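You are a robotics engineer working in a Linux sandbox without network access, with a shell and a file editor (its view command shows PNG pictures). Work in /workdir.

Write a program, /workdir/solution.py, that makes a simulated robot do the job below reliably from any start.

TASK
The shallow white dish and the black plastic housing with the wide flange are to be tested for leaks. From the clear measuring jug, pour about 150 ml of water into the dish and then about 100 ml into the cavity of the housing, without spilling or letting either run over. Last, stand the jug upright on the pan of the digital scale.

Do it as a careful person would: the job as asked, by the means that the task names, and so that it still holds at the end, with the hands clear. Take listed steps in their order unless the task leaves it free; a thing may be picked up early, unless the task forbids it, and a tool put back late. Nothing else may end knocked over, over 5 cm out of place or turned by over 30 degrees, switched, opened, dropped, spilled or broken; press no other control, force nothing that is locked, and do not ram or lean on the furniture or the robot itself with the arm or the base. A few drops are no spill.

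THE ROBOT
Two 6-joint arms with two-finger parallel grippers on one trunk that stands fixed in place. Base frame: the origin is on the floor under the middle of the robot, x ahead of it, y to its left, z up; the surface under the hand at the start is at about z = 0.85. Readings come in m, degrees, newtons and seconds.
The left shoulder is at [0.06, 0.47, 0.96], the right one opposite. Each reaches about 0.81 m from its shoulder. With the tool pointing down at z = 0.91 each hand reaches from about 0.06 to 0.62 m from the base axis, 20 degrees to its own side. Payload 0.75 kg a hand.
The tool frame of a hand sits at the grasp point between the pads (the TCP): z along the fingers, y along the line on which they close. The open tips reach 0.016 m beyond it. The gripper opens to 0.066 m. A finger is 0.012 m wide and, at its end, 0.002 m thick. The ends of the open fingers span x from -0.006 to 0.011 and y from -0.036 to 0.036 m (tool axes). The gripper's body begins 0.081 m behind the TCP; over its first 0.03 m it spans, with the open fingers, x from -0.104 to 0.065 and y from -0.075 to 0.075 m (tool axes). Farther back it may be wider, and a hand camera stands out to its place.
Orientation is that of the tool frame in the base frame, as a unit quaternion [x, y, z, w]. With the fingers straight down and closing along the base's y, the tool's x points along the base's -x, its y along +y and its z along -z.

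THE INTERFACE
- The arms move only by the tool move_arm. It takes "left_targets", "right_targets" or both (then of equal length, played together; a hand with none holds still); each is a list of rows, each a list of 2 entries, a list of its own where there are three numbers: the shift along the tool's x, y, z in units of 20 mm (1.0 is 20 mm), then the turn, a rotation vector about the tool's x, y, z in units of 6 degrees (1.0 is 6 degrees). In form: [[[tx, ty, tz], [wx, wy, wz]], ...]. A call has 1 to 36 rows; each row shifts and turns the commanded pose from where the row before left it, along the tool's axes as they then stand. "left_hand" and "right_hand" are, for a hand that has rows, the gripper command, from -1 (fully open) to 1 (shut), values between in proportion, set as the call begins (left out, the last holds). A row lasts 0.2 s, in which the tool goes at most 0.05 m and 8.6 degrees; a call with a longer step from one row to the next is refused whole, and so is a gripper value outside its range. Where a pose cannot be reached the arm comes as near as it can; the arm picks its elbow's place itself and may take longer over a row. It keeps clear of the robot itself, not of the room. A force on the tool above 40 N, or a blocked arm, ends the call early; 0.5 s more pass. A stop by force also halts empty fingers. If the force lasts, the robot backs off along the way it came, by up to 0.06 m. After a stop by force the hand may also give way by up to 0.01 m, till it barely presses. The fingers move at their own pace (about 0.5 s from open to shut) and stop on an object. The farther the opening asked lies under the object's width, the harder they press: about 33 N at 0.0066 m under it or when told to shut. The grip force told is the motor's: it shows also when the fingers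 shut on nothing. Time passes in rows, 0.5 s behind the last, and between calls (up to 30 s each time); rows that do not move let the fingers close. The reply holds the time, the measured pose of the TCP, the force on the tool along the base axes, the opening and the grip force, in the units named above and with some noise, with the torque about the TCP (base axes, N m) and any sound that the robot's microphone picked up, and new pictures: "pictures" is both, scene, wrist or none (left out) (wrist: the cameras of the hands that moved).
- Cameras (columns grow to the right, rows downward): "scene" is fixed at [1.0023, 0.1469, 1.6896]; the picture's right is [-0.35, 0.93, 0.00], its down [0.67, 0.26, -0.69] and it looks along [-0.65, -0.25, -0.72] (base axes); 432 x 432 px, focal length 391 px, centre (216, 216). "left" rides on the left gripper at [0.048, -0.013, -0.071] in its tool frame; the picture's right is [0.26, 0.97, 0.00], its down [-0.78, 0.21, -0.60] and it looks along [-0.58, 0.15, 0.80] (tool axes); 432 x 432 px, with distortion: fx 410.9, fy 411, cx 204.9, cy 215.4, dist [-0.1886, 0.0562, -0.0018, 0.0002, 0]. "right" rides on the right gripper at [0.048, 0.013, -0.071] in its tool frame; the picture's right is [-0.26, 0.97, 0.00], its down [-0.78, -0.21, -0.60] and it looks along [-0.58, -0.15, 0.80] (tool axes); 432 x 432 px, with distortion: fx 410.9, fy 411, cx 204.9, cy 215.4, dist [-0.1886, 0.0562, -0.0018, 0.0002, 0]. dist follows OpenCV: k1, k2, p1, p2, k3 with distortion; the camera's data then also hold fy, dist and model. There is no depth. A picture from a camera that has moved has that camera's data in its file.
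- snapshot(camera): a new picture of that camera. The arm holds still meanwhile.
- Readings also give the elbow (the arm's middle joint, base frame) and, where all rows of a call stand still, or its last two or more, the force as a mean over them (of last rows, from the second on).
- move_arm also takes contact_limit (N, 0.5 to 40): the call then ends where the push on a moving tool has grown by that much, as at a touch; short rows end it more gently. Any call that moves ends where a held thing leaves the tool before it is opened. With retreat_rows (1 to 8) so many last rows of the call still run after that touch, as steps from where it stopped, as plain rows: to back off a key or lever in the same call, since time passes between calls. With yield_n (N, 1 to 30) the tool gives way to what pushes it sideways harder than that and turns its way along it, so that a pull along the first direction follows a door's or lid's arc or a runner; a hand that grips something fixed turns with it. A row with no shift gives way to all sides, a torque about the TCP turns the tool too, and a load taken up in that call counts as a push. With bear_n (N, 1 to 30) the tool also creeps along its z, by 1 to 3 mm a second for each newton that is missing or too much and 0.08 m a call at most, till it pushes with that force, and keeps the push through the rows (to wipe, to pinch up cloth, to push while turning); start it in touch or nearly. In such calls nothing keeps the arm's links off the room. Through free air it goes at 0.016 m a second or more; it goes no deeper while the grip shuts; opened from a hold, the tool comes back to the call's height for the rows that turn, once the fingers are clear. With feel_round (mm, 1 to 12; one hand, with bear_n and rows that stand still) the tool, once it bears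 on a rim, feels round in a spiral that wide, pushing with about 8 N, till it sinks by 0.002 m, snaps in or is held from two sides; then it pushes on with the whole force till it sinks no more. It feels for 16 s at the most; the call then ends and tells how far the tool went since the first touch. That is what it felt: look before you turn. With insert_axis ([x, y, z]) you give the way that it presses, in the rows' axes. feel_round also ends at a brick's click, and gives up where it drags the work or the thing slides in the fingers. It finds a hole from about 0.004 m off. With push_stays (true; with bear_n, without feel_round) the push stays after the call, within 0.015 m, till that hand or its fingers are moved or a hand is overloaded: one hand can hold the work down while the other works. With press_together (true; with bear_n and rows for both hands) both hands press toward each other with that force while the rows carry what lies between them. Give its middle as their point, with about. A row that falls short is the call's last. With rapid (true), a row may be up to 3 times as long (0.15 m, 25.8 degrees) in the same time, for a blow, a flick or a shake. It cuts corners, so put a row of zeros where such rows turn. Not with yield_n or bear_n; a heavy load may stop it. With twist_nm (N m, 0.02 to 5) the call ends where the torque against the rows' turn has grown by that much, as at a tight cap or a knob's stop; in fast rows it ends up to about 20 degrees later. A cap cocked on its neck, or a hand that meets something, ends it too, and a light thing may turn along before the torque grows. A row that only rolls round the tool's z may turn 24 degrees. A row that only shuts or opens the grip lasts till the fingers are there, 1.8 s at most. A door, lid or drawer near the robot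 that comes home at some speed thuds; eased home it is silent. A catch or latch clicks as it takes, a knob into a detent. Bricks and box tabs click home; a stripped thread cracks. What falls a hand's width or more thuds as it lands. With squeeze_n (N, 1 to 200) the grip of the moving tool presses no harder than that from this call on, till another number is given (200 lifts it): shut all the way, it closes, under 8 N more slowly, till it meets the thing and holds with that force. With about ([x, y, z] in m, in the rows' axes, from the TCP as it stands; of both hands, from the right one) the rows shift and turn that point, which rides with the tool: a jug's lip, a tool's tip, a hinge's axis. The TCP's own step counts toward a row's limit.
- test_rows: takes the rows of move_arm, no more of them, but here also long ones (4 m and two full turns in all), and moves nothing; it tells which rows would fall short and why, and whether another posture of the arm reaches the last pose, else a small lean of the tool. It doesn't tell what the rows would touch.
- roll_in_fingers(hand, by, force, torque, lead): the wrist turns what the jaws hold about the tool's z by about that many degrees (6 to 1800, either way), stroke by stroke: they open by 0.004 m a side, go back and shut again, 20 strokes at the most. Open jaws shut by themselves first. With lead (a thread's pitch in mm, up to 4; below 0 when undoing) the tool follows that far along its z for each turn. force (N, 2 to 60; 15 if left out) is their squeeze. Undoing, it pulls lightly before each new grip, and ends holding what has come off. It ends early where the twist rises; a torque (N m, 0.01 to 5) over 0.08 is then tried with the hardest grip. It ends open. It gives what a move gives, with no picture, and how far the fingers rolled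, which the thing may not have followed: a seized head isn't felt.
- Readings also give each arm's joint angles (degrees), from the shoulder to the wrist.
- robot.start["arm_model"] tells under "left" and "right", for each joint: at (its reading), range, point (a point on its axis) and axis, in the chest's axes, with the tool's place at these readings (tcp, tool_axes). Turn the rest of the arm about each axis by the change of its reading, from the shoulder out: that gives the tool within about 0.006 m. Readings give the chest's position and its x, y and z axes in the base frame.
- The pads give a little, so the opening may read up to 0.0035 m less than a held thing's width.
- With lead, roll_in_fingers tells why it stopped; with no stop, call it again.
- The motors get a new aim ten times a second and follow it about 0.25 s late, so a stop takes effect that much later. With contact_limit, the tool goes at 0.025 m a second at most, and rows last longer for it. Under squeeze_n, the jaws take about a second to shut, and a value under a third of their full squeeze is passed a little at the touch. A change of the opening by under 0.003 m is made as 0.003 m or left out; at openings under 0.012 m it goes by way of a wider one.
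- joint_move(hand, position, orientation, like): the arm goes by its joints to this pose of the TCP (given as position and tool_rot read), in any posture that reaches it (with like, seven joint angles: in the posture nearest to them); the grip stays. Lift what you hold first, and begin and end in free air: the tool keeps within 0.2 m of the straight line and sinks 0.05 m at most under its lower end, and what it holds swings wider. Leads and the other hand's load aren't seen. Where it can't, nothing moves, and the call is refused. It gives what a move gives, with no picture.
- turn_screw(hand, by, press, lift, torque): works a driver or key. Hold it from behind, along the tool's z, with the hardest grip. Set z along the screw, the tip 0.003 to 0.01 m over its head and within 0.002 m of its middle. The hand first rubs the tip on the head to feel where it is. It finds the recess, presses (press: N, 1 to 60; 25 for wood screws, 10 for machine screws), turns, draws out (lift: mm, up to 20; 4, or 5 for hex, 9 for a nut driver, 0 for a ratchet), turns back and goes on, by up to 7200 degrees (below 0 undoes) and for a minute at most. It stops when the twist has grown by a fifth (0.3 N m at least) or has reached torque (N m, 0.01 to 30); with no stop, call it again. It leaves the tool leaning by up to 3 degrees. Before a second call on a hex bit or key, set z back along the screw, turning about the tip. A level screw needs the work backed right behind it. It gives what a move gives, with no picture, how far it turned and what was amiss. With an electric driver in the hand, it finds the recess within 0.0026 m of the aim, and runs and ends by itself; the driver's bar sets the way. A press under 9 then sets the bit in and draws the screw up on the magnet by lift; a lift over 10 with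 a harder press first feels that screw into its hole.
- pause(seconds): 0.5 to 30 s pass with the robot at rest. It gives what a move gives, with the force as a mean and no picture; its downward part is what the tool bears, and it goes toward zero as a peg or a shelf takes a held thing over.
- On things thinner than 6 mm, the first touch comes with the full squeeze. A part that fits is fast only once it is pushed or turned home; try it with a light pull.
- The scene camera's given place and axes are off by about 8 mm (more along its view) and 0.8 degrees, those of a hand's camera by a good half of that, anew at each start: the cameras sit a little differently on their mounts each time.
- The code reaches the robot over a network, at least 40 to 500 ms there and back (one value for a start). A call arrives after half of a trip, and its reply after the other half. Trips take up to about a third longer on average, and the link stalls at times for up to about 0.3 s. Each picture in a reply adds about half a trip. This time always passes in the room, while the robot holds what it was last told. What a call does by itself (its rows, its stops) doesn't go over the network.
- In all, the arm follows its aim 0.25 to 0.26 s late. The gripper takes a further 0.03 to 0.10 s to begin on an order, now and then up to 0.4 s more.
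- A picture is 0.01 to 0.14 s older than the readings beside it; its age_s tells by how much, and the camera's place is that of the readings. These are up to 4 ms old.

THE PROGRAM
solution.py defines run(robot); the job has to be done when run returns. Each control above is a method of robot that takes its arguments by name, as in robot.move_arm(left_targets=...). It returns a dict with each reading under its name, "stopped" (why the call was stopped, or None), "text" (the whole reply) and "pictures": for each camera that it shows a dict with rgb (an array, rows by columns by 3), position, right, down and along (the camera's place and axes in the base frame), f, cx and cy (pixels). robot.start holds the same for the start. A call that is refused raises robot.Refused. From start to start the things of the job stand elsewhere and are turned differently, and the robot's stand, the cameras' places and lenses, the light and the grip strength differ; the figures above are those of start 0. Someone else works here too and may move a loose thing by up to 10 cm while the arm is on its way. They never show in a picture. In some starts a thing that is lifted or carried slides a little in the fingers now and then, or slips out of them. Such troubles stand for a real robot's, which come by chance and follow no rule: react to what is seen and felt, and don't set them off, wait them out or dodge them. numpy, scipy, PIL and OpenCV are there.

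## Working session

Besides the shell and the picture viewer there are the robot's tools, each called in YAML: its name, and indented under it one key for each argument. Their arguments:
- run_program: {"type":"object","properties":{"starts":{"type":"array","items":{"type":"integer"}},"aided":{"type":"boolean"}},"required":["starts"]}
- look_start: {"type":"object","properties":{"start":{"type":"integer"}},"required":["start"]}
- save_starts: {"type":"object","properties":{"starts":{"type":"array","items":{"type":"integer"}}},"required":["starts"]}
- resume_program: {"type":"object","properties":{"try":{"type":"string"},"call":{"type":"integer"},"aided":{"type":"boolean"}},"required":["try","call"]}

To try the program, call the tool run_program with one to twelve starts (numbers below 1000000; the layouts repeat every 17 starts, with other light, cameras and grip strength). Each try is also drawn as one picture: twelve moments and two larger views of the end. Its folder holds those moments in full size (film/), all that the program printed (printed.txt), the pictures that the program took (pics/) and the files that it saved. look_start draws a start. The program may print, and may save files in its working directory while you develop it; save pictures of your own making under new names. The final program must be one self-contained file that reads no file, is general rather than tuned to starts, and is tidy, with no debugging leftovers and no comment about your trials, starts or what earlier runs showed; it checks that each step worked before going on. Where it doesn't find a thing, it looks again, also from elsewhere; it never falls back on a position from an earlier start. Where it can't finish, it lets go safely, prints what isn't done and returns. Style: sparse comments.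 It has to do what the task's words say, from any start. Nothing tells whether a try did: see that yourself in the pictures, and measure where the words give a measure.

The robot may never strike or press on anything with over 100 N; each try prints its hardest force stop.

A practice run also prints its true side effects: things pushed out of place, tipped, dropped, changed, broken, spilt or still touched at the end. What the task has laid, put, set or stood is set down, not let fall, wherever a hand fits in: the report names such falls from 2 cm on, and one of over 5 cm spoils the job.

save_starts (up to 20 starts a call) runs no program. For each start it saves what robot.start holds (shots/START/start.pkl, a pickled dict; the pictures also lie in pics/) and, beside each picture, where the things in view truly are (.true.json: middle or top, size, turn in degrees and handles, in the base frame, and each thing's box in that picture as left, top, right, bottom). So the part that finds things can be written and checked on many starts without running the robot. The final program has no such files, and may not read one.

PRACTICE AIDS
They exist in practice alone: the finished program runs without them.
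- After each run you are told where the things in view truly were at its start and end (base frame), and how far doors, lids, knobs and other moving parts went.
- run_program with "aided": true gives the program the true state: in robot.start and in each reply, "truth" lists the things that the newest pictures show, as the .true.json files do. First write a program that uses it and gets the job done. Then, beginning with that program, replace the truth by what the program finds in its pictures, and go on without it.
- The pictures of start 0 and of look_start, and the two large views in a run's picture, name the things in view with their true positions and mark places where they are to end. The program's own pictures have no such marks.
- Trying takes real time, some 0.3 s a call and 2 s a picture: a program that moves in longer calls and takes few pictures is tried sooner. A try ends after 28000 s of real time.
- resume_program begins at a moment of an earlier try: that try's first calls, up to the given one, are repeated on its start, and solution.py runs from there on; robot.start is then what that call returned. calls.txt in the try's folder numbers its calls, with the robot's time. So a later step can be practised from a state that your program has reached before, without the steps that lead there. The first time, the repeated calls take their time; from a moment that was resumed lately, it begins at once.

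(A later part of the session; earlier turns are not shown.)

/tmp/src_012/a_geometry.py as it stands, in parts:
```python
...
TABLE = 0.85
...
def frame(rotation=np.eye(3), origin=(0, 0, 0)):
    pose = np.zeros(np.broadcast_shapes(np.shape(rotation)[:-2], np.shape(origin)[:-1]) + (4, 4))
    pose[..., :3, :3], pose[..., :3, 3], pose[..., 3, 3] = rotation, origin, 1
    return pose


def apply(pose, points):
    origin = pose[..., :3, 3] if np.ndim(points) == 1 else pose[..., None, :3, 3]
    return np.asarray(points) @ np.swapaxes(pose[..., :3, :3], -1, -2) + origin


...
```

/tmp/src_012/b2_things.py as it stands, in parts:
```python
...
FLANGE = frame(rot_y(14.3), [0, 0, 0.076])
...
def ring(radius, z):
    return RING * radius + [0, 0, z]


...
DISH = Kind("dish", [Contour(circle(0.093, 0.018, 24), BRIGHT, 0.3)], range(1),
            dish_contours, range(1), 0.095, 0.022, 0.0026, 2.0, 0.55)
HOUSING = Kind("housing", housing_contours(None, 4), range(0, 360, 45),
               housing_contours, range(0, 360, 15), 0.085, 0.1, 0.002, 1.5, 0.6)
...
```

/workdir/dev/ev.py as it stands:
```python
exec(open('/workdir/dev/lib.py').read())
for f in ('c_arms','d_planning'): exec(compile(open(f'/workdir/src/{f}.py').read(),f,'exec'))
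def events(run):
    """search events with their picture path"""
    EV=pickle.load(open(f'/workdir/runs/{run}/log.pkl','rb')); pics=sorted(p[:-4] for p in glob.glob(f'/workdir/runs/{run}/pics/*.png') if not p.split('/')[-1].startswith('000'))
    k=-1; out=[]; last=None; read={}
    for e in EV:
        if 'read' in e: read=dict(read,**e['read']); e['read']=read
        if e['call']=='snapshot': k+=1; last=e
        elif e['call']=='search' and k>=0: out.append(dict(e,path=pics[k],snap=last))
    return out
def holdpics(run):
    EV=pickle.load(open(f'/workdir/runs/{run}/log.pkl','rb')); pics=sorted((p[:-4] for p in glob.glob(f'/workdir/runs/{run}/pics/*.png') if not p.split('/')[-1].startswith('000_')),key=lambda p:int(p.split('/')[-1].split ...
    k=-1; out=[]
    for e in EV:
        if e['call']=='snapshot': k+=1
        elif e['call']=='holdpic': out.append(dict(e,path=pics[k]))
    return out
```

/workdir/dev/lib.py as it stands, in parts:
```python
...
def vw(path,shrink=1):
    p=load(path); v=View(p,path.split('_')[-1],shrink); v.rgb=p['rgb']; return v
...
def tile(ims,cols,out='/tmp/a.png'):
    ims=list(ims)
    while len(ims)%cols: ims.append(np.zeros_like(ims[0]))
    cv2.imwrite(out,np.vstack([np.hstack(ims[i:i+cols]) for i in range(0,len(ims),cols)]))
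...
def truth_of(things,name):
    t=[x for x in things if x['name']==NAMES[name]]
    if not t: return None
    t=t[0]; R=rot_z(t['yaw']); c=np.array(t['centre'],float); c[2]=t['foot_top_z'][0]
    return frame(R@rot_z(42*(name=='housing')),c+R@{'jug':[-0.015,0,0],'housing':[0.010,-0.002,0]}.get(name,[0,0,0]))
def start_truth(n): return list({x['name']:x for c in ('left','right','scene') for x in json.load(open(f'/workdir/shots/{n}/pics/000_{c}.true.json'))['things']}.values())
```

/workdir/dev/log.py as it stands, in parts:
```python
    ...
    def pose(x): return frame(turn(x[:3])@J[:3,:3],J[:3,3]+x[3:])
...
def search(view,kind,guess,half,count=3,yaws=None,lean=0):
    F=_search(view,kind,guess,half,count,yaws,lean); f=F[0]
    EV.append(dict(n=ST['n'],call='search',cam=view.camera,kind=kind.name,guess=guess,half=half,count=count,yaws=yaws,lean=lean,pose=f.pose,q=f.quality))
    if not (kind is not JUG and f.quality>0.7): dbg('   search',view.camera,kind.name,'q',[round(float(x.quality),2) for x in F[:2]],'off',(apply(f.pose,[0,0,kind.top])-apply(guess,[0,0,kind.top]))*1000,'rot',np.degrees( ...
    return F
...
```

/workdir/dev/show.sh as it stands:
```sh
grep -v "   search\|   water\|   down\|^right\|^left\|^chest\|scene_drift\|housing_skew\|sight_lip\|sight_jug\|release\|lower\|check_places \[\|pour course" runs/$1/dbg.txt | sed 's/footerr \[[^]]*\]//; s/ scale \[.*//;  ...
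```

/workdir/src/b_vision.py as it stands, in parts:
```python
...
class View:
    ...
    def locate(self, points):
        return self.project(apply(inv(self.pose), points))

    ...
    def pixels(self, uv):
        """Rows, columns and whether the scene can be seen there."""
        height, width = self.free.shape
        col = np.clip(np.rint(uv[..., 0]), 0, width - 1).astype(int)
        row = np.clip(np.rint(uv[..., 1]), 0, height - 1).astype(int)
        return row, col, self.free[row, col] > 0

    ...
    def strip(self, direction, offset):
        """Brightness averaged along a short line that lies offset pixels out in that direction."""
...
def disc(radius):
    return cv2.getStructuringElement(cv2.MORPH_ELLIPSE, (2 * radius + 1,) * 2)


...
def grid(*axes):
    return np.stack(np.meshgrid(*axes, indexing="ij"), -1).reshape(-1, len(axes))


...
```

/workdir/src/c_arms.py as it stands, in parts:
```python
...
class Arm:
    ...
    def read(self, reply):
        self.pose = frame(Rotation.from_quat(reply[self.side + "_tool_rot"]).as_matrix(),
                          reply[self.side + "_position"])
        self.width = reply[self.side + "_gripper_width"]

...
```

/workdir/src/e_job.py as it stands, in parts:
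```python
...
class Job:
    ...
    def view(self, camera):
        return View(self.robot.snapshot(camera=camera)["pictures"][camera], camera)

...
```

resume_program:
  try: "014_start25"
  call: 175
  aided: true

```text
start 25: the program ran to its end; ended at 387 s after 27 calls; force stops 0; side effects: jug tipped; jug is still touched; picture: runs/016_start25/film.png
truly, at the start (base frame, m): measuring jug middle [0.405, -0.527, 0.922], turned -102.0 degrees; weighing dish middle [0.567, -0.241, 0.861], turned 148.0 degrees; plastic housing middle [0.37, 0.179, 0.9], turned -98.0 degrees; digital scale pan top [0.325, -0.187, 0.868], turned 0.0 degrees; digital scale tare button middle [0.38, -0.291, 0.869], slid to -0.0 (shut 0.0, open 0.002); digital scale middle [0.325, -0.205, 0.859], turned 0.0 degrees; round part middle [0.349, 0.641, 0.884], turned -150.0 degrees; round part middle [0.516, 0.641, 0.884], turned -160.0 degrees; infeed tray middle [0.43, 0.723, 0.862], turned -90.0 degrees; round part middle [0.349, 0.808, 0.884], turned -135.0 degrees
truly, at the end (base frame, m): measuring jug middle [0.494, 0.17, 1.033], turned 2.0 degrees; weighing dish middle [0.567, -0.241, 0.861], turned 148.0 degrees; plastic housing middle [0.37, 0.179, 0.9], turned -98.0 degrees; digital scale pan top [0.325, -0.187, 0.868], turned 0.0 degrees; bezel ring middle [0.772, 0.212, 0.961], turned -90.0 degrees; digital scale middle [0.325, -0.205, 0.859], turned 0.0 degrees; third chain link middle [0.774, -0.059, 0.923], turned to 44.4 degrees (shut -4.0, open 46.0); fourth chain link middle [0.774, -0.049, 0.897], turned to 45.6 degrees (shut -4.0, open 46.0); second chain link middle [0.774, -0.085, 0.933], turned to -1.7 degrees (shut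 -4.0, open 46.0); fifth chain link middle [0.774, -0.059, 0.872], turned to 45.6 degrees (shut -4.0, open 46.0); first chain link middle [0.774, -0.115, 0.933], turned to 1.5 degrees (shut -4.0, open 46.0); sixth chain link middle [0.774, -0.085, 0.861], turned to 44.5 degrees (shut -4.0, open 46.0)
truly, parts that move: digital scale tare button slides from 0 (shut) to 2 (open) mm: -0 at the start, -0 to -0 on the way, -0 at the end; third chain link turns from -4 (shut) to 46 (open) degrees: 44.4 at the start, 44.4 to 44.4 on the way, 44.4 at the end; fourth chain link turns from -4 (shut) to 46 (open) degrees: 45.6 at the start, 45.6 to 45.6 on the way, 45.6 at the end; second chain link turns from -4 (shut) to 46 (open) degrees: -1.7 at the start, -1.7 to -1.7 on the way, -1.7 at the end; fifth chain link turns from -4 (shut) to 46 (open) degrees: 45.6 at the start, 45.6 to 45.6 on the way, 45.6 at the end; first chain link turns from -4 (shut) to 46 (open) degrees: 1.5 at the start, 1.5 to 1.5 on the way, 1.5 at the end; sixth chain link turns from -4 (shut) to 46 (open) degrees: 44.5 at the start, 44.5 to 44.5 on the way, 44.5 at the end; seventh chain link turns from -4 (shut) to 46 (open) degrees: -0 at the start, -0 to -0 on the way, -0 at the end
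71.5 71.49
72.2 72.35
72.9 73.01
73.6 73.61
74.3 74.72
75.0 75.16
75.7 75.72
76.4 76.71
```

```bash
cd /workdir; ls runs/016_start25/pics/*.png | wc -l; ls runs/016_start25/pics/*.png | tail -26 | xargs -n1 basename | tr '\n' ' '; cat > /tmp/s1.py <<'E'
exec(open('/workdir/dev/lib.py').read())
run=sys.argv[1]; c=np.array(list(map(float,sys.argv[2:5]))); rows=[]
for cam,h in ((sys.argv[5],60),('scene',30)):
    ps=sorted(glob.glob(f'/workdir/runs/{run}/pics/*_{cam}.png'),key=lambda p:int(p.split('/')[-1].split('_')[0]))[-12:]
    for p in ps:
        v=vw(p[:-4]); u=v.locate(c); im=cv2.getRectSubPix(v.rgb[...,::-1].copy(),(2*h,2*h),tuple(map(float,u))).astype(np.float32)
        im=(255*(im/200).clip(0,1)**0.7).astype(np.uint8)
        rows.append(cv2.resize(im,(240,240),interpolation=cv2.INTER_CUBIC))
tile(rows,6)
E
python /tmp/s1.py 016_start25 0.37 0.179 0.945 right
```

```text
25
211_right.png 214_scene.png 215_right.png 216_scene.png 217_right.png 218_scene.png 219_right.png 220_scene.png 221_right.png 222_scene.png 223_right.png 224_scene.png 225_right.png 226_scene.png 227_right.png 228_scene.png 229_right.png 230_scene.png 231_right.png 232_scene.png 233_right.png 234_scene.png 235_right.png 237_scene.png 238_right.png 
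```

View /tmp/a.png

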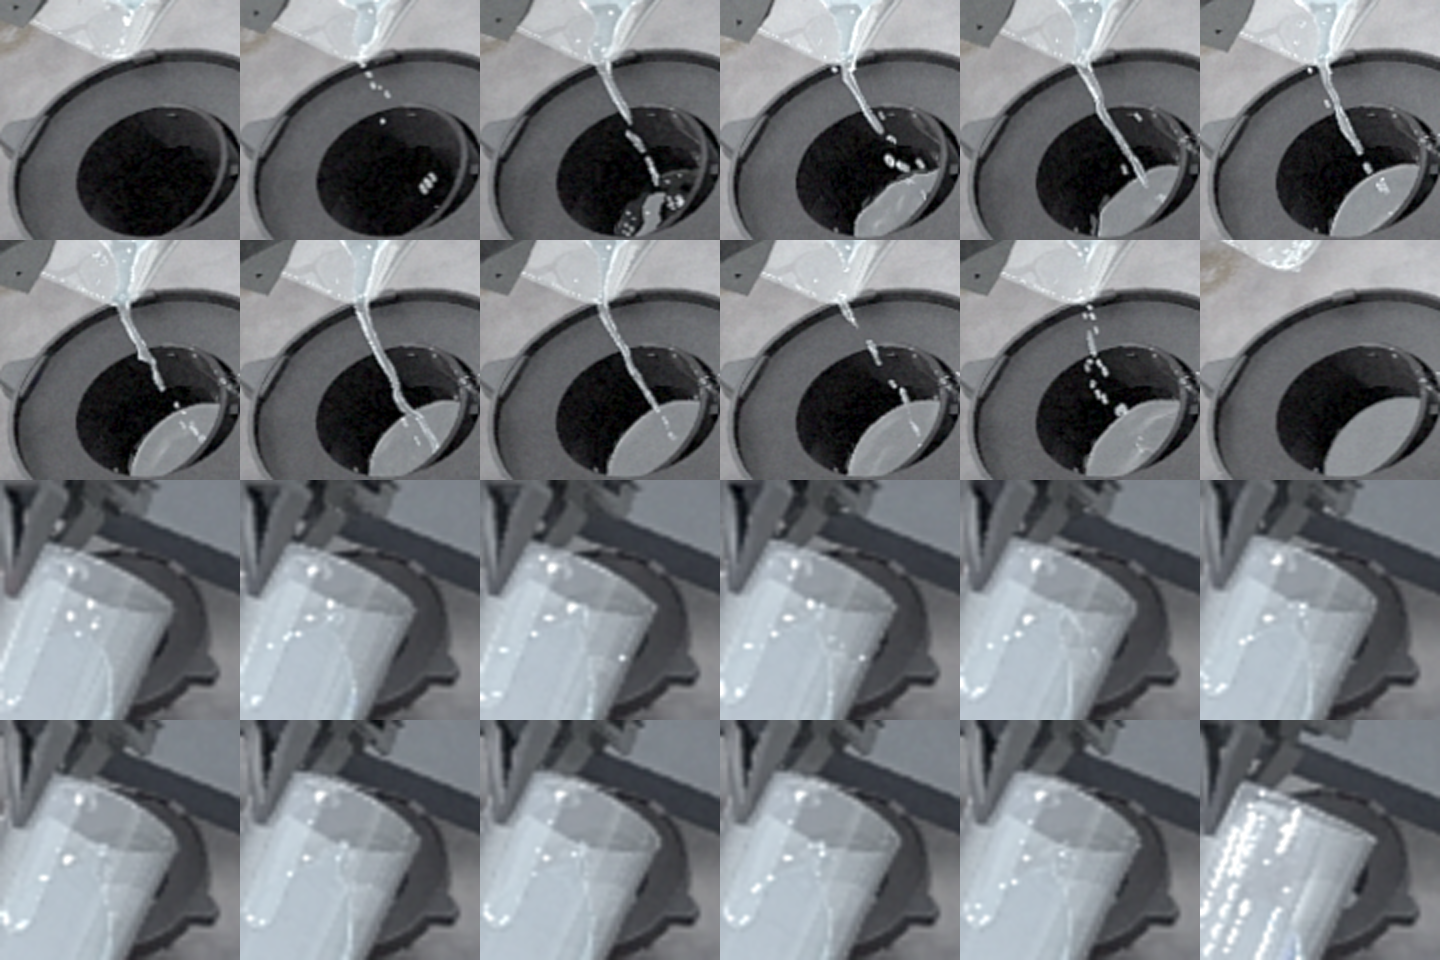

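```bash
cd /workdir; python dev/stream.py 014_start25 28 57.5 63.1 0.7 0.0
```

```text
(no output)
```

resume_program:
  try: "014_start25"
  call: 28

```text
start 25: the program ran to its end; ended at 85 s after 29 calls; force stops 0; side effects: jug tipped; jug is still touched; picture: runs/017_start25/film.png
truly, at the start (base frame, m): measuring jug middle [0.405, -0.527, 0.922], turned -102.0 degrees; weighing dish middle [0.567, -0.241, 0.861], turned 148.0 degrees; plastic housing middle [0.37, 0.179, 0.9], turned -98.0 degrees; digital scale pan top [0.325, -0.187, 0.868], turned 0.0 degrees; digital scale tare button middle [0.38, -0.291, 0.869], slid to -0.0 (shut 0.0, open 0.002); digital scale middle [0.325, -0.205, 0.859], turned 0.0 degrees; round part middle [0.349, 0.641, 0.884], turned -150.0 degrees; round part middle [0.516, 0.641, 0.884], turned -160.0 degrees; infeed tray middle [0.43, 0.723, 0.862], turned -90.0 degrees; round part middle [0.349, 0.808, 0.884], turned -135.0 degrees
truly, at the end (base frame, m): measuring jug middle [0.536, -0.134, 0.981], turned 102.0 degrees; weighing dish middle [0.567, -0.241, 0.861], turned 148.0 degrees; plastic housing middle [0.37, 0.179, 0.9], turned -98.0 degrees; digital scale pan top [0.325, -0.187, 0.868], turned 0.0 degrees; digital scale tare button middle [0.38, -0.291, 0.869], slid to -0.0 (shut 0.0, open 0.002); digital scale middle [0.325, -0.205, 0.859], turned 0.0 degrees; first chain link middle [0.774, -0.115, 0.933], turned to 1.5 degrees (shut -4.0, open 46.0); second chain link middle [0.774, -0.085, 0.933], turned to -1.7 degrees (shut -4.0, open 46.0); third chain link middle [0.774, -0.059, 0.923], turned to 44.4 degrees (shut -4.0, open 46.0); eighth chain link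 middle [0.774, -0.145, 0.861], turned to 0.0 degrees (shut -4.0, open 46.0); fourth chain link middle [0.774, -0.049, 0.897], turned to 45.6 degrees (shut -4.0, open 46.0); seventh chain link middle [0.774, -0.115, 0.861], turned to -0.0 degrees (shut -4.0, open 46.0); sixth chain link middle [0.774, -0.085, 0.861], turned to 44.5 degrees (shut -4.0, open 46.0); fifth chain link middle [0.774, -0.059, 0.872], turned to 45.6 degrees (shut -4.0, open 46.0); last chain link middle [0.774, -0.295, 0.861], turned to -0.0 degrees (shut -4.0, open 46.0); slide carriage middle [0.909, -0.236, 0.937], slid to -0.0 (shut 0.0, open 0.308)
truly, parts that move: digital scale tare button slides from 0 (shut) to 2 (open) mm: -0 at the start, -0 to -0 on the way, -0 at the end; last chain link turns from -4 (shut) to 46 (open) degrees: -0 at the start, -0 to -0 on the way, -0 at the end; first chain link turns from -4 (shut) to 46 (open) degrees: 1.5 at the start, 1.5 to 1.5 on the way, 1.5 at the end; second chain link turns from -4 (shut) to 46 (open) degrees: -1.7 at the start, -1.7 to -1.7 on the way, -1.7 at the end; third chain link turns from -4 (shut) to 46 (open) degrees: 44.4 at the start, 44.4 to 44.4 on the way, 44.4 at the end; fourth chain link turns from -4 (shut) to 46 (open) degrees: 45.6 at the start, 45.6 to 45.6 on the way, 45.6 at the end; eighth chain link turns from -4 (shut) to 46 (open) degrees: 0 at the start, 0 to 0 on the way, 0 at the end; ninth chain link turns from -4 (shut) to 46 (open) degrees: 0 at the start, 0 to 0 on the way, 0 at the end
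57.5 57.79
58.2 58.19
58.9 59.1
59.6 59.86
60.3 60.39
61.0 61.29
61.7 61.97
62.4 62.41
63.1 63.26
```

```bash
cd /workdir; cat > /tmp/s2.py <<'E'
exec(open('/workdir/dev/lib.py').read())
run=sys.argv[1]; c=np.array(list(map(float,sys.argv[2:5]))); rows=[]; h=45
ps=sorted(glob.glob(f'/workdir/runs/{run}/pics/*_scene.png'),key=lambda p:int(p.split('/')[-1].split('_')[0]))[-13:]
ps=[ps[i] for i in (0,2,3,4,6,8,12)]
I=[]
for p in ps:
    v=vw(p[:-4]); u=np.round(v.locate(c)); I.append(cv2.getRectSubPix(v.rgb[...,::-1].copy(),(2*h,2*h),tuple(map(float,u))).astype(np.float32))
rows=[cv2.resize(i.astype(np.uint8),(200,200),interpolation=cv2.INTER_CUBIC) for i in I]+[cv2.resize((128+4*(i-I[0])).clip(0,255).astype(np.uint8),(200,200),interpolation=cv2.INTER_CUBIC) for i in I]
tile(rows,7)
E
python /tmp/s2.py 017_start25 0.567 -0.241 0.88
```

```text
(no output)
```

View /tmp/a.png

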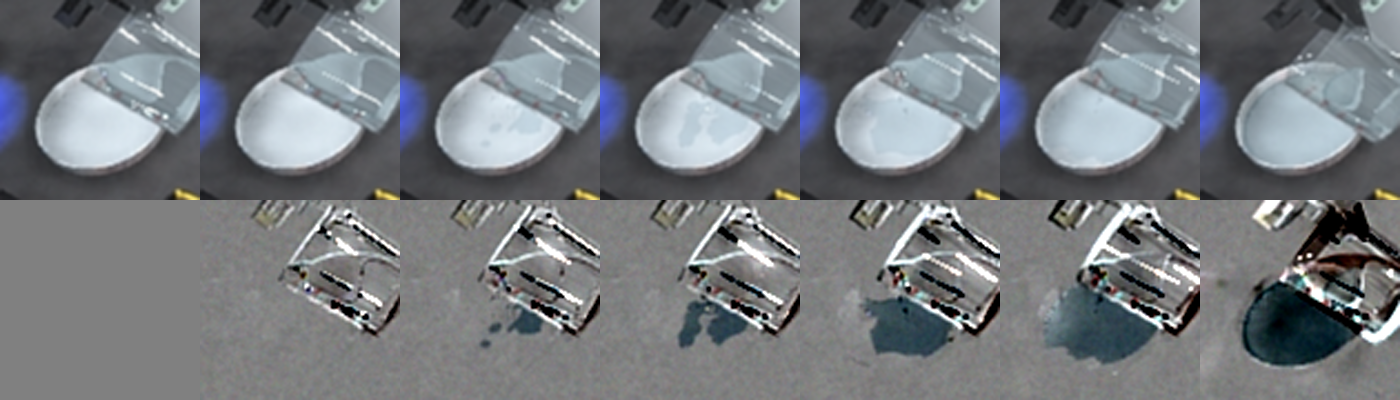

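```bash
cd /workdir; cat > /tmp/g1.py <<'E'
import glob,re
rows=[]
for r in sorted(glob.glob('/workdir/runs/01[1-4]_*')):
    hold=None
    for l in open(r+'/dbg.txt'):
        m=re.search(r"pick \('(\w)\w+', (-?\d+), (\d+)\) read tilt \S+ w (\S+) \| true tilt (\d+) rot \[(.*?)\].*footerr \[(.*?)\]",l)
        if m: hold=m.groups()
        m=re.search(r"measure V=\S+ .*rot \[(.*?)\].* grip \[(.*?)\] \[(.*?)\]",l)
        if m and hold:
            f=lambda s:' '.join('%3.0f'%float(x) for x in s.split())
            rows.append((int(hold[2]),int(hold[1]),'%s %s%s/%s w%s pickrot %s z%s | grip %s / %s | left %s'%(r[-2:].strip('t'),hold[0],hold[1],hold[2],hold[3][3:],f(hold[5]),f(hold[6])[-3:],f(m[2]),f(m[3]),f(m[1])))); hold=None
rows.sort()
for x in rows:
    if x[0]>=24: print(x[2])
E
python /tmp/g1.py; for s in 22 23 29; do grep "  TOP" runs/014_start$s/dbg.txt | sed 's/.*rot \[ *\([^ ]*\) *\([^ ]*\) .*/\1,\2/' | tr '\n' ' '; echo; done
```

```text
2.4,1.1 3.6,1.7 -5.,-0. -7.3,0.7 -3.5,3.9 -2.3,0.8 -4.2,0.2 -6.,2.9 -6.8,0.4 -4.9,1. -7.3,2. -5.9,0.3 -2.3,1.3 -8.7,1. -3.4,1.7 -8.1,-0.1 
-2.7,5.8 -6.2,4.7 -4.6,5. -0.5,2.6 -2.8,6.5 -1.1,5.4 -0.9,3.7 1.8,6.7 -2.5,3. -3.4,4.3 0.1,6. -1.4,2.7 1.7,10.3 3.8,11.7 -4.1,7.4 -0.2,7. 
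-3.,3.2 -1.6,1.6 -2.3,3. 2.8,3.9 3.6,3.5 5.,7.4 0.7,2.3 1.6,4.3 6.7,5.2 5.6,3.5 1.9,4.9 4.1,7. -0.8,2.8 -1.2,4.4 0.5,4.5 2.2,3.6 -0.9,4.2 Traceback (most recent call last):
  File "/tmp/g1.py", line 5, in <module>
    for l in open(r+'/dbg.txt'):
             ~~~~^^^^^^^^^^^^^^
FileNotFoundError: [Errno 2] No such file or directory: '/workdir/runs/013_start0/dbg.txt'
```

```bash
cd /workdir; sed -i "s#glob.glob('/workdir/runs/01\[1-4\]_\*')#glob.glob('/workdir/runs/01[124]_*')#" /tmp/g1.py; python /tmp/g1.py | cut -c1-110; grep "measure V\|  TOP\| pick (" runs/014_start22/dbg.txt | sed -n 8,26p | sed 's/liperr.*grip/grip/; s/ liperr.*//; s/  */ /g' | cut -c1-140
```

```text
23 r-35/24 w041 pickrot  -1  -2   7 z -5 | grip  -3  -4   0 /  -1  -6   5 | left  -1   2   1
26 r-35/24 w029 pickrot   1   1  -1 z -6 | grip   1   1   0 /   8  -6  -1 | left   0   2  -2
29 r-35/24 w038 pickrot   2   1  -4 z-10 | grip   2   4  -0 /  -2  -0  -5 | left   2   2   1
33 r-35/24 w052 pickrot   1  -4  -3 z  0 | grip   2   4  -0 /  -4  -1  -4 | left   0   2  -0
7 l35/24 w036 pickrot   1   0   1 z 10 | grip   1  -3  -4 /  -3  -3   4 | left  -0   3  -4
7 l35/24 w039 pickrot   2   0   1 z 10 | grip   2  -5  -6 /  -3  -2   4 | left  -1   2  -3
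7 l35/24 w048 pickrot  -3   1   8 z  6 | grip   5 -10   0 /  -0  -0  12 | left   0   2  -4
7 l35/24 w051 pickrot  -3   0   4 z  7 | grip   4  -7  -0 /   0  -1   8 | left   0   2  -4
31 r-57/35 w082 pickrot   1  -0  -5 z  2 | grip   1   1   0 /  -2  -2  -2 | left  -0   1  -3
7 r-57/35 w078 pickrot   3   2  -8 z  3 | grip   8   8  -0 /   3   0 -12 | left   1   2  -0
7 r-57/35 w078 pickrot   4   3  -8 z  5 | grip   8   8   0 /   4   1 -12 | left   1   2  -1
24 r57/35 w078 pickrot   0   0 -13 z 12 | grip -14   9  -0 /  -1  -5 -17 | left   2   1   2
24 r57/35 w078 pickrot  -2   2 -15 z 12 | grip -15   9  -0 /  -1   2 -18 | left  -2  -0   2
27 r57/35 w074 pickrot  -2   2  -6 z -1 | grip  -1   1   0 /  -6  -5  -1 | left  -3   1  -5
32 r57/35 w078 pickrot   1   1 -10 z 17 | grip -10   6   0 /  -3  -2 -12 | left  -2   1   1
 93 168.6 measure V=180.5 read tilt 8.4 w 0.0035 | true tilt 9 rot [-1.8 0.6 3.7] grip [-4.5 5.7 0. ] [-4.8 -6.4 -7.6]
117 212.8 TOP read tilt 67.6 w 0.0035 | true tilt 68 rot [-5. -0. 5.7]
127 234.4 measure V=149.6 read tilt 0.8 w 0.0035 | true tilt 1 rot [-0.7 0.9 3.3] grip [-4.2 6. 2. ] [-4. -6.1 -7.5]
145 267.0 TOP read tilt 72.0 w 0.0035 | true tilt 72 rot [-7.3 0.7 6.2]
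155 287.2 measure V=103.1 read tilt 3.0 w 0.0032 | true tilt 3 rot [-1.8 0.9 3.2] grip [-3.1 5.2 2.2] [-1.9 -3.7 -6. ]
172 317.0 TOP read tilt 71.5 w 0.0026 | true tilt 68 rot [-3.5 3.9 8.7]
182 336.6 measure V=105.5 read tilt 5.7 w 0.0026 | true tilt 5 rot [-3.4 1.3 2.8] grip [-1.7 5.2 13.3] [ 2.8 0. -4.5]
206 371.9 pick ('left', 35, 0) read tilt 3.4 w 0.0026 | true tilt 4 rot [ 0.8 -0.1 -1. ]
214 385.4 measure V=109.5 read tilt 2.9 w 0.0026 | true tilt 2 rot [-0. 1.5 3.3] grip [-1.7 2.8 0.2] [ 1.8 -1.5 -3.8]
231 415.8 TOP read tilt 69.8 w 0.0026 | true tilt 69 rot [-2.3 0.8 6.3]
241 436.1 measure V=103.5 read tilt 0.8 w 0.0026 | true tilt 2 rot [-0.2 1.2 3.8] grip [-0.6 3.8 -1.2] [ 1.7 -0.8 -5.1]
258 466.7 TOP read tilt 70.9 w 0.0026 | true tilt 71 rot [-4.2 0.2 6.7]
268 486.6 measure V=106.1 read tilt 0.0 w 0.0026 | true tilt 2 rot [1.3 1.5 2.7] grip [ 0. 3.2 -1.8] [ 1.9 -0.5 -4.2]
285 516.9 TOP read tilt 72.4 w 0.0026 | true tilt 70 rot [-6. 2.9 6.9]
295 537.1 measure V=106.5 read tilt 7.3 w 0.0026 | true tilt 7 rot [-1.6 1. 2.8] grip [0.9 3. 2.1] [ 7.6 4.2 -5.3]
312 567.5 TOP read tilt 69.8 w 0.0026 | true tilt 70 rot [-6.8 0.4 7.3]
322 586.8 measure V=105.5 read tilt 4.1 w 0.0026 | true tilt 4 rot [-2.5 1.3 3.9] grip [2.9 3.4 2.5] [10.1 7.3 -6.2]
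346 622.7 pick ('left', 35, 0) read tilt 3.2 w 0.0026 | true tilt 4 rot [-0.1 -1.1 -0.3]
354 636.8 measure V=109.7 read tilt 2.8 w 0.0026 | true tilt 2 rot [-0.4 0.8 3.2] grip [-1.9 3.1 3.3] [ 1.8 -1.8 -4.2]
```

```bash
cd /workdir; head -22 runs/014_start23/dbg.txt | cut -c1-190; cat runs/01[124]_*/dbg.txt | grep "sight_jug (True" | sed 's/.*array(\[\(.*\)\]).*z \(.*\).)/\1 \2/; s/,//' | awk '{z=$3; s=(z<841)?833:850; printf "%d ", z-s}' | fold -w 200
```

```text
  0   0.0    search scene jug q [0.9, 0.4] off [ -97.6 -357.1  -14.6] rot [  0.4   0.  -86.1]
  0   0.0 survey [('jug', array([11.8,  6.5])), ('scale', array([13.6,  5.2])), ('dish', array([9.8, 4.6])), ('housing', array([12.5,  4.2]))]
  2   4.8    search right jug q [0.89, 0.54] off [-7.3 -3.  14.3] rot [ 3.7 -0.2 -1.9]
  2   4.8    water V 323.6 slope [0. 0.] sup [ 90.  96.  28. 100.]
  2   4.8 sight_jug (True, array([1.5, 3.5]), 'z 856.7')
  3   4.8    search scene jug q [0.97, 0.97] off [  4.6  -8.9 -15.1] rot [0.2 0.3 2. ]
  3   4.8 scene_drift [10.4  3.8  0. ]
  5   9.7    search scene jug q [0.91, 0.13] off [  4.6  -8.8 -15. ] rot [0.3 0.3 2.1]
  5   9.7 scene_drift [10.5  3.8  0. ]
 10  17.2 pick ('right', -35, 24) read tilt 2.3 w 0.0026 | true tilt 2 rot [ 0.3 -0.2 -0.2] liperr [ -2.    0.7 -25.7] footerr [ -1.4   0.4 -25.6] scale [3.2 1.3] dish [-0.7  0.8] housing [2
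 11  20.2 STOPPED stopped in row 8 (right hand): the held thing left the tool; the commanded pose is now the measured 
 11  20.2 measure FAILED the right arm was stopped (stopped in row 8 (right hand): the held thing left the tool; th
 13  24.0 release [-17.8  74.2]
 14  24.0 find ('dish', array([-0.6,  0.8]))
 17  30.1    search right jug q [0.84, 0.84] off [ 22.6 -65.8   8.2] rot [  4.    1.7 -11.1]
 17  30.1    water V 323.0 slope [-0. -0.] sup [ 95. 100.  36.  96.]
 17  30.1 sight_jug (True, array([-2.2,  5.3]), 'z 853.8')
 17  30.1 pick ('right', -35, 24)  scale [3.2 1.3] dish [-0.6  0.8] housing [2.1 0.3] jug [-2.2  5.3]
 19  33.8    search right jug q [0.94, 0.93] off [10.5  1.2  6.2] rot [3.9 1.1 0.2]
 19  33.8    water V 318.4 slope [-0.  0.] sup [ 91. 100.  76.  74.]
 19  33.8 sight_jug (True, array([1. , 4.9]), 'z 855.3')
 20  33.8    search scene jug q [0.93, 0.93] off [  4.7 -10.8 -15.9] rot [0.2 0.  1.7]
2 -1 6 5 -7 3 0 -4 4 6 1 -4 -7 -6 0 -4 -3 -4 4 6 1 -5 -7 -4 2 0 2 1 -3 21 -2 -11 -6 -24 -14 21 -2 19 -2 -18 -5 3 3 3 3 3 6 3 5 -2 -2 -2 -2 -2 -1 -1 -4 -7 -6 -3 -4 -4 -6 0 5 3 3 1 11 5 2 -3 3 2 2 2 2 2
 2 2 2 -1 7 -8 -6 -11 -1 1 -4 
```

```bash
cd /workdir; python - <<'E'
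import glob,re
for r in sorted(glob.glob('/workdir/runs/01[124]_*')):
    L=open(r+'/dbg.txt').read().splitlines()
    for i,l in enumerate(L):
        m=re.search(r"sight_jug \(True.*z (\S+)'",l)
        if m:
            z=float(m[1]); 
            if min(abs(z-850),abs(z-833))>8 or 838<z<845 :
                nxt=[x for x in L[i:i+12] if ' pick (' in x][:1]
                print(r[-11:],re.sub(' +',' ',' '.join(x[10:] for x in L[i-2:i+1]))[6:200],'||',re.sub(' +',' ',nxt[0][10:])[:28]+re.sub(' +',' ',nxt[0].split('footerr')[-1])[:22] if nxt else '')
E
```

```text
/011_start2 h right jug q [0.85, 0.85] seen 1.00 off [-6.5 2.9 10.4] rot [ 2.3 -0.2 1.7] water V 92.9 slope [-0. -0.] sup [85. 88. 31. 83.] sight_jug (True, array([-2.9, -5.1]), 'z 839.1') || pick ('right', -35, 0) read  [ 6.6 -3.2 -4.1] scal
/011_start5 h left jug q [0.75, 0.54] seen 0.85 off [-6.4 -6.2 -2.3] rot [5.2 3.2 2.5] water V 127.7 slope [-0. 0.] sup [ 83. 100. 87. 88.] sight_jug (True, array([-4.6, 3.1]), 'z 839.5') || pick ('left', 35, 0) read ti [ 5.1 -3.1 -3.6] scal
/012_start3 h right jug q [0.72, 0.72] seen 1.00 off [ 5.5 10.4 -5.3] rot [-1.7 -0. -3.8] water V 330.3 slope [-0. 0.] sup [74. 96. 90. 67.] sight_jug (True, array([-0.4, 4.8]), 'z 843.4') || pick ('right', 35, 0) read t [ 1.7 -1.8 9.8] scale
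/012_start5 h left jug q [0.66, 0.61] seen 0.82 off [-11.2 13.2 -4.4] rot [ 3.5 2.6 -0.3] water V 182.8 slope [-0. 0.] sup [73. 96. 97. 96.] sight_jug (True, array([-2.7, 1.4]), 'z 839.7') || pick ('left', 35, 0) read ti [ 2.1 -2.7 -2.9] scal
014_start20 h right jug q [0.76, 0.76] off [-6.6 2.4 22.2] rot [ 1. 0.5 -2.2] water V 58.7 slope [-0. -0.] sup [77. 58. 72. 17.] sight_jug (True, array([ 3.4, -1.4]), 'z 871.2') || pick ('right', -35, 0) read  [ 1. -4.2 0.1] scale 
014_start20 h right jug q [0.67, 0.64] off [ 17.4 -14.7 -26. ] rot [-0.1 -1.4 23.3] water V 593.8 slope [0. 0.] sup [59. 25. 7. 0.] sight_jug (True, array([150.2, -90.9]), 'z 821.3') || pick ('right', 35, 0) scale 359 714.8 pick ('right
014_start20 h right jug q [0.64, 0.55] off [ -9.4 -22.1 -18.5] rot [ 0.9 -1.7 17.1] water V 7.7 slope [ 0. -0.] sup [47. 36. 41. 1.] sight_jug (True, array([122.3, -60. ]), 'z 808.7') || pick ('right', 35, 12) scale378 762.0 pick ('right
014_start20 h right jug q [0.88, 0.86] off [15.9 -1.1 9.1] rot [ 0.3 -2. 29.9] water V 730.3 slope [0. 0.] sup [89. 8. 5. 46.] sight_jug (True, array([ 140.3, -114.2]), 'z 819.0') || pick ('right', 35, 12) scale378 762.0 pick ('right
014_start20 h right jug q [0.97, 0.81] off [-8.1 -0.4 23. ] rot [ 1.6 1.1 -1.1] water V 87.0 slope [ 0. -0.] sup [ 97. 0. 62. 100.] sight_jug (True, array([ 1.5, -1.9]), 'z 871.9') || pick ('right', -35, 24) read [-0.7 -3.3 3.6] scale
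014_start20 h right jug q [0.81, 0.55] off [-8.3 -5.9 42.3] rot [ 1.2 0.5 -0.7] water V 39.4 slope [-0. -0.] sup [91. 40. 62. 50.] sight_jug (True, array([3.3, 0.9]), 'z 869.1') || pick ('right', -35, 0) read  [ 3.4 -4.9 -1. ] scal
014_start20 h right jug q [0.69, 0.66] off [ 75.5 17.2 -19.9] rot [ 0.7 0.9 -41.9] water V 17.8 slope [-0. 0.] sup [67. 33. 34. 9.] sight_jug (True, array([83.6, 15.2]), 'z 814.3') ||  pick ('right', 35, 0) scale493 1030.8 pick ('righ
014_start22 h right jug q [0.93, 0.93] off [20.7 5.1 -1.6] rot [ 1.2 -1.1 -4.3] water V 336.5 slope [-0. -0.] sup [ 92. 100. 45. 96.] sight_jug (True, array([ 0.3, -13.7]), 'z 844.6') || pick ('right', -35, 12) read [-3.5 7.5 7.2] scale 
014_start25 h left jug q [0.63, 0.61] off [12.4 -7. 5.9] rot [ -2. 1.6 -57.4] water V 184.2 slope [-0. 0.] sup [ 66. 40. 100. 64.] sight_jug (True, array([ 1.6, -4. ]), 'z 838.3') || pick ('left', 35, 0) scale [ 79 170.9 pick ('left'
014_start26 h right jug q [0.67, 0.67] off [ 4.4 10.3 21.7] rot [ 3.5 -2.6 1.2] water V 328.6 slope [-0. -0.] sup [ 67. 86. 53. 100.] sight_jug (True, array([-0.7, 2. ]), 'z 861.4') || pick ('right', -35, 24) read [-2.4 -0.4 -6.3] scal
014_start31 h left jug q [0.69, 0.59] off [ 5.4 -21.2 13.7] rot [-0.2 -3.7 -1.1] water V 182.1 slope [-0. 0.] sup [74. 96. 72. 92.] sight_jug (True, array([ 3.4, -13.1]), 'z 840.2') || pick ('left', 35, 0) read ti [-3.8 14.5 -6.5] scal
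014_start31 h right jug q [0.96, 0.96] off [ 2.3 20.6 -6.9] rot [-0.2 -1.5 0.8] water V 89.6 slope [-0. -0.] sup [96. 91. 48. 96.] sight_jug (True, array([ 4.3, 11.7]), 'z 824.3') || pick ('right', -35, 0) read  [-2.2 -9.8 13.7] scal
014_start32 h right jug q [0.97, 0.97] off [ 3.9 -6. -2.9] rot [2.4 0.6 1.9] water V 335.4 slope [-0. -0.] sup [97. 81. 72. 96.] sight_jug (True, array([ 7.9, -2.1]), 'z 843.3') || pick ('right', -35, 0) read  [-6.1 0.6 7.8] scale 
014_start32 h right jug q [0.93, 0.93] off [ 0.7 -10.9 -13.6] rot [ 2.8 0.2 -2. ] water V 325.3 slope [-0. 0.] sup [93. 71. 97. 92.] sight_jug (True, array([ 2.1, -3.7]), 'z 821.7') || pick ('right', 57, 35) read  [ 9.7 3.3 16.8] scale
```

```bash
cd /workdir; for r in runs/01[124]_*; do grep -B6 "on_pan" $r/dbg.txt | grep "search scene jug" | head -1 | sed "s/.*q /${r: -2} q /; s/rot.*//; s/  */ /g"; done | tr '\n' ';'; echo; grep -B7 -m1 "on_pan" runs/014_start20/dbg.txt | cut -c1-130;  grep -B7 -m2 "level could not" runs/014_start24/dbg.txt | cut -c1-130; grep -c . runs/014_start24/dbg.txt
```

```text
t2 q [0.59, 0.24] seen 1.00 off [ 3. -2.6 -5. ] ;t4 q [0.94, 0.18] seen 1.00 off [8.1 6.3 0.4] ;t5 q [0.91, 0.91] seen 1.00 off [ -6.4 0.3 -25.8] ;t7 q [0.93, 0.93] seen 1.00 off [-4.3 -4.9 -9.7] ;t5 q [0.87, 0.87] seen 1.00 off [ -3.2 3.2 -24.9] ;t7 q [0.97, 0.97] seen 1.00 off [-5.9 -0.6 -9.5] ;20 q [0.41, 0.12] off [-29.6 -13.5 3.4] ;24 q [0.77, 0.33] off [ -3.5 1.1 -11.8] ;25 q [0.58, 0.29] off [ 3.9 3.3 -13.1] ;31 q [0.48, 0.48] off [-2.9 -3.4 -0.4] ;33 q [0.66, 0.19] off [-2.9 -8.8 -6.1] ;
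292 578.9 lower foot -1.6 read tilt 2.3 w 0.0037 | true tilt 0 rot [-0.8  2.2 11.5] liperr [  6.  -16.9   4.3] footerr [-4.1 -8.1 
294 583.6 release [4.4 8.3]
296 587.0 check_places [ 9.5 -3.3] 
297 587.0    search scene jug q [0.41, 0.12] off [-29.6 -13.5   3.4] rot [ 0.1  0.  12. ]
297 587.0 scene_drift None
299 592.4    search right jug q [0.66, 0.61] off [ 73.7 -67.3   8.4] rot [  3.6  -0.2 154.1]
299 592.4 find ('jug', array([ 86.6, -61.3]))
299 592.4 on_pan False
 98 189.0 find ('dish', array([-0.9, -2.3]))
103 199.0    search left jug q [0.31, 0.29] off [  2.2 -72.   36.8] rot [-10.2  -3.6  22.2]
103 199.0    water V 386.6 slope [ -8.4 -14.2] sup [17. 30. 41. 54.]
105 202.8    search left jug q [0.45, 0.43] off [ 0.7 -7.  -6.7] rot [ -5.4 -18.3  14.2]
105 202.8    water V 155.7 slope [-17.5  12.3] sup [ 30. 100.  59. 100.]
107 207.4    search left jug q [0.36, 0.34] off [48.   9.  22.8] rot [-10.6  -6.8 -12.6]
107 207.4    water V 484.8 slope [  6.6 -15.2] sup [38. 54. 35. 38.]
107 207.4 measure FAILED the water level could not be read
112 216.6 find ('dish', array([-0.9, -2.3]))
117 225.2    search left jug q [0.32, 0.32] off [-47.9  -6.1  35.4] rot [-7.7 13.1  5.5]
117 225.2    water V 137.3 slope [15.2 -5.2] sup [37. 34. 33. 71.]
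119 228.9    search left jug q [0.37, 0.26] off [  5.1 -16.8   1.9] rot [ -7.4 -10.3  12. ]
119 228.9    water V 232.9 slope [-17.4  -4.9] sup [33. 25. 76. 11.]
121 233.5    search left jug q [0.32, 0.32] off [15.6 -3.5 39.1] rot [-4.4 -6.8 -2. ]
121 233.5    water V 56.5 slope [-2.1 -5.1] sup [15. 27. 61. 39.]
121 233.5 measure FAILED the water level could not be read
315
```

```bash
cd /workdir; cat > /tmp/p1.py <<'E'
exec(open('/workdir/dev/ev.py').read())
ims=[]
for run,ns in (('014_start20',(297,299)),('014_start31',None),('014_start25',None)):
    E=[e for e in events(run) if e['kind']=='jug']
    E=[e for e in E if e['n'] in ns] if ns else [[e for e in E if e['cam']=='scene'][-1]]
    for e in E:
        v=vw(e['path']); h=60 if e['cam']=='scene' else 216
        u=v.locate(apply(e['guess'],[0,0,0.08])) if e['cam']=='scene' else (216,216)
        ims.append(cv2.resize(cv2.getRectSubPix(v.rgb[...,::-1].copy(),(2*h,2*h),tuple(map(float,u))),(330,330),interpolation=cv2.INTER_CUBIC))
tile(ims,4)
E
python /tmp/p1.py; grep -n "measure V\|pick (\|release\|lower" runs/014_start24/dbg.txt | sed 's/  */ /g' | cut -c1-210 | head -8
```

```text
11: 14 24.1 pick ('right', -35, 24) read tilt 3.8 w 0.0061 | true tilt 2 rot [ 3.4 2.8 -3.4] liperr [-1.8 -1.2 18.5] footerr [-0.1 6.8 14.9] scale [5.7 2. ] dish [3.7 4.4] housing [0.1 2.9]
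20: 24 41.1 lower foot -8.4 read tilt 0.6 w 0.0050 | true tilt 4 rot [-3.5 -0.1 -7.5] liperr [ 7. -7.8 10.7] footerr [-8.2 1.8 11.6]
21: 26 45.2 release [1.3 5.1]
30: 40 71.2 pick ('right', 57, 35) read tilt 3.8 w 0.0078 | true tilt 4 rot [ 0.5 0.1 -13.2] liperr [21.8 -5.6 13.1] footerr [10.1 3.9 12.4] scale [ 1. -5.1] dish [-1.1 -2.8] housing [-4.6 -4.2]
37: 49 89.0 measure V=310.2 read tilt 4.9 w 0.0075 | true tilt 5 rot [2.1 0.6 2. ] liperr [ 8. 1.6 17.3] footerr [10.7 -5.9 16.6] grip [-14.3 8.6 -0. ] [ -0.8 -4.7 -16.9]
57: 82 154.4 measure V=309.8 read tilt 2.3 w 0.0070 | true tilt 3 rot [-0.5 0.7 2.7] liperr [ 8.8 -0.4 18.1] footerr [11.1 -1.5 17.3] grip [-14.6 9.9 5.2] [ -3.1 -4.9 -17.9]
96:149 286.5 measure V=147.1 read tilt 18.4 w 0.0027 | true tilt 19 rot [-1.7 0.5 1.1] liperr [ 4.4 1. 20. ] footerr [ 3.2 4.1 19.6] grip [-1.7 2.7 5.2] [-14.1 -20.1 -4.4]
107:163 310.0 lower foot -17.4 read tilt 2.5 w 0.0029 | true tilt 2 rot [ 0.8 -0.1 0.4] liperr [-2. 1.1 17.9] footerr [-0.4 -1. 18. ]
```

View /tmp/a.png

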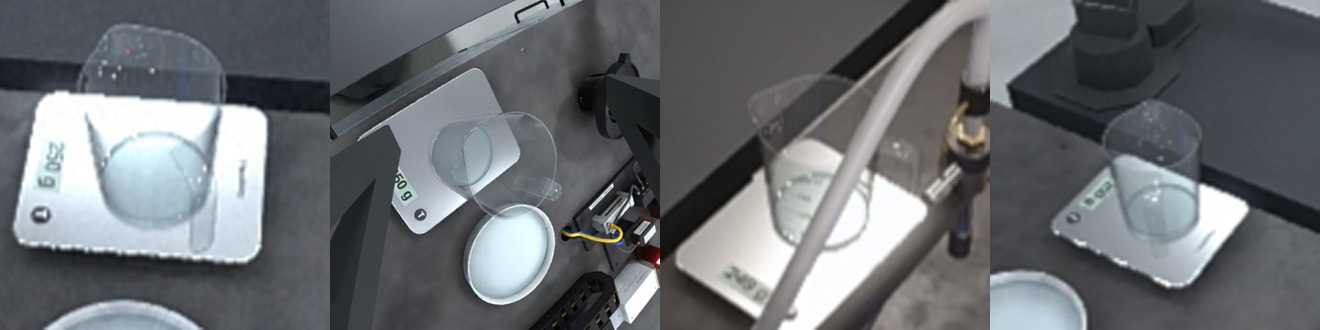

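```bash
cd /workdir; python - <<'E'
import glob,re,numpy as np
R=[]
for r in sorted(glob.glob('/workdir/runs/01[124]_*')):
    L=open(r+'/dbg.txt').read().splitlines()
    for i,l in enumerate(L):
        m=re.search(r"sight_jug \(True, array\(\[(.*),(.*)\]\).*z (\S+)'",l)
        if m:
            s=[float(x) for x in re.search(r"sup \[(.*)\]",L[i-1])[1].split()]; q=float(re.search(r"q \[([\d.]+)",L[i-2])[1])
            R.append((round(np.mean(s[1:])),q,round(np.hypot(float(m[1]),float(m[2])))))
print(sorted(R)[:16]); print(sorted(R,key=lambda x:x[1])[:12])
E
grep -h -B2 "sight_jug (False" runs/01[124]_*/dbg.txt | cut -c1-110 | head -20
```

```text
[(11, 0.67, 176), (19, 0.71, 163), (20, 0.88, 181), (23, 0.95, 6), (24, 0.65, 165), (24, 0.87, 13), (25, 0.69, 85), (26, 0.64, 136), (27, 0.84, 13), (29, 0.83, 179), (31, 0.86, 194), (33, 0.91, 9), (34, 0.79, 151), (44, 0.94, 9), (48, 0.92, 7), (49, 0.76, 4)]
[(68, 0.63, 4), (95, 0.64, 7), (26, 0.64, 136), (64, 0.64, 8), (24, 0.65, 165), (90, 0.65, 8), (96, 0.66, 3), (11, 0.67, 176), (96, 0.67, 7), (90, 0.67, 9), (80, 0.67, 2), (94, 0.68, 7)]
264 586.6    search left jug q [0.59, 0.53] seen 1.00 off [-4.7 -6.2 -8.9] rot [ 1.9  1.7 -1.3]
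266 589.8    search left jug q [0.57, 0.53] seen 0.74 off [-3.8 -5.9 -2.3] rot [3.2 2.  3.9]
266 589.8 sight_jug (False, array([-5.8,  9.2]), 'z 833.0')
--
306 611.9    search right jug q [0.23, 0.19] off [ 69.1 -72.8 -35.4] rot [ -12.7   -0.3 -175.3]
308 616.4    search right jug q [0.29, 0.25] off [ 35.6 -60.6  23.7] rot [-0.8  6.6 77.4]
308 616.4 sight_jug (False, array([159.6, -80.2]), 'z 846.8')
--
361 723.8    search right jug q [0.21, 0.19] off [ 42.2  61.6 -14.2] rot [-5.4 -0.6 32.7]
363 728.4    search right jug q [0.1, 0.08] off [-39.5 -53.5  23.7] rot [ 2.4  4.7 13.7]
363 728.4 sight_jug (False, array([176.2, -80.4]), 'z 826.2')
--
380 769.6    search right jug q [0.38, 0.36] off [64.2 40.  -7.9] rot [  7.3  13.8 155.6]
382 774.3    search right jug q [0.34, 0.12] off [81.2 27.9 -4.6] rot [-10.3   4.2 -41.1]
382 774.3 sight_jug (False, array([ 140.3, -114.2]), 'z 819.0')
--
388 795.8    search right jug q [0.35, 0.29] off [-82.9  66.2  -4.3] rot [0.4 3.4 2.2]
390 799.6    search right jug q [0.35, 0.33] off [-52.4  61.8 -15.3] rot [  3.5   5.3 112.1]
390 799.6 sight_jug (False, array([ 225.5, -135.9]), 'z 819.0')
--
```

```bash
cd /workdir; cp -r src /tmp/src_014; cat >> src/b2_things.py <<'E'


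class Lookout:
    """Watches the plain inside of a vessel for the first water, which is brighter than black and darker than white."""

    def __init__(self, view, inside, black):
        self.camera, self.sign = view.camera, 1 if black else -1
        self.band, self.step, self.margin = (0.3, 0.25, disc(3)) if black else (0.12, 0.025, disc(2))
        self.inside = np.zeros(view.gray.shape, np.uint8)
        cv2.fillConvexPoly(self.inside, cv2.convexHull(np.rint(view.locate(inside)).astype(np.int32)), 1)
        self.inside &= view.free & (np.max(view.picture["rgb"], 2) < 255)
        self.remember(view)

    def remember(self, view):
        self.level = self.sign * cv2.GaussianBlur(view.gray, (0, 0), 0.8)
        plainest = np.percentile(self.level[self.inside > 0], 10) if self.inside.any() else 0
        self.plain = cv2.erode(self.inside & (self.level < plainest + self.band), self.margin) > 0

    def sees_water(self, view):
        level, plain = self.level, self.plain
        self.remember(view)
        rise = self.level - cv2.dilate(level, disc(1)) - np.median(self.level - level)
        return np.sum(plain & (rise > self.step)) >= 5
E
cat > /tmp/w1.py <<'E'
exec(open('/workdir/dev/ev.py').read())
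def seq(run,cam,n):
    return [vw(p[:-4]) for p in sorted(glob.glob(f'/workdir/runs/{run}/pics/*_{cam}.png'),key=lambda p:int(p.split('/')[-1].split('_')[0]))[-n:]]
def cnt(L,v):
    level,plain=L.level,L.plain; r=L.sees_water(v); rise=L.level-cv2.dilate(level,disc(1))-np.median(L.level-level)
    return '%d/%d(%.3f)'%(np.sum(plain&(rise>L.step)),plain.sum(),np.sort(rise[plain])[-5] if plain.sum()>5 else 0)
V=seq('017_start25','scene',13); P=search(V[0],DISH,frame(origin=[0.567,-0.241,TABLE]),(0.02,0.02,0))[0].pose
L=Lookout(V[0],apply(P,ring(0.085,0)),False); print([cnt(L,v) for v in V[1:]])
V=seq('016_start25','right',12); f=search(V[0],HOUSING,truth_of(start_truth(8),'housing'),(0.06,0.06,0.04),2,lean=5)[0]; print(f.quality)
L=Lookout(V[0],apply(f.pose@FLANGE,ring(0.04,-0.005)),True); print([cnt(L,v) for v in V[1:]])
# plain masks on the sighting pictures of all runs
ims=[]
for run in sorted(glob.glob('/workdir/runs/01[24]_*')):
    E=[e for e in events(run.split('/')[-1]) if e['kind']=='housing' and e['cam']!='scene' and e['q']>0.7]
    for e in E[1:4:2]:
        v=vw(e['path']); M=e['pose']@FLANGE; L=Lookout(v,apply(M,ring(0.04,-0.005)),True)
        pts=M[:3,3]+grid([-0.01,0,0.01],[-0.01,0,0.01],[-0.005,-0.015,-0.025]); r,c,_=v.pixels(v.locate(pts))
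        im=(255*(v.rgb[...,::-1]/200.).clip(0,1)**0.7).astype(np.uint8); im[L.plain,2]=110; u=v.locate(M[:3,3]+[0,0,0.015])
        im=cv2.getRectSubPix(im,(170,170),tuple(map(float,u))); cv2.putText(im,'%s %.2f %.2f'%(run[-2:],L.plain[r,c].mean(),np.median(v.gray)-np.median(L.level[L.plain])),(2,12),0,0.45,(0,255,255),1); ims.append(im)
tile(ims,7)
E
python /tmp/w1.py
```

```text
['0/720(0.002)', '0/725(0.004)', '142/736(0.069)', '144/758(0.063)', '78/784(0.063)', '137/800(0.067)', '102/833(0.068)', '6/806(0.030)', '5/820(0.026)', '9/803(0.033)', '7/788(0.029)', '726/787(0.352)']
0.9652777777777778
['78/2086(1.645)', '430/1861(1.783)', '18/1258(1.294)', '17/1241(1.077)', '6/1143(0.334)', '2/1085(0.122)', '46/1139(1.710)', '6/1023(0.500)', '6/1086(1.253)', '118/1158(1.600)', '0/837(0.198)']
```

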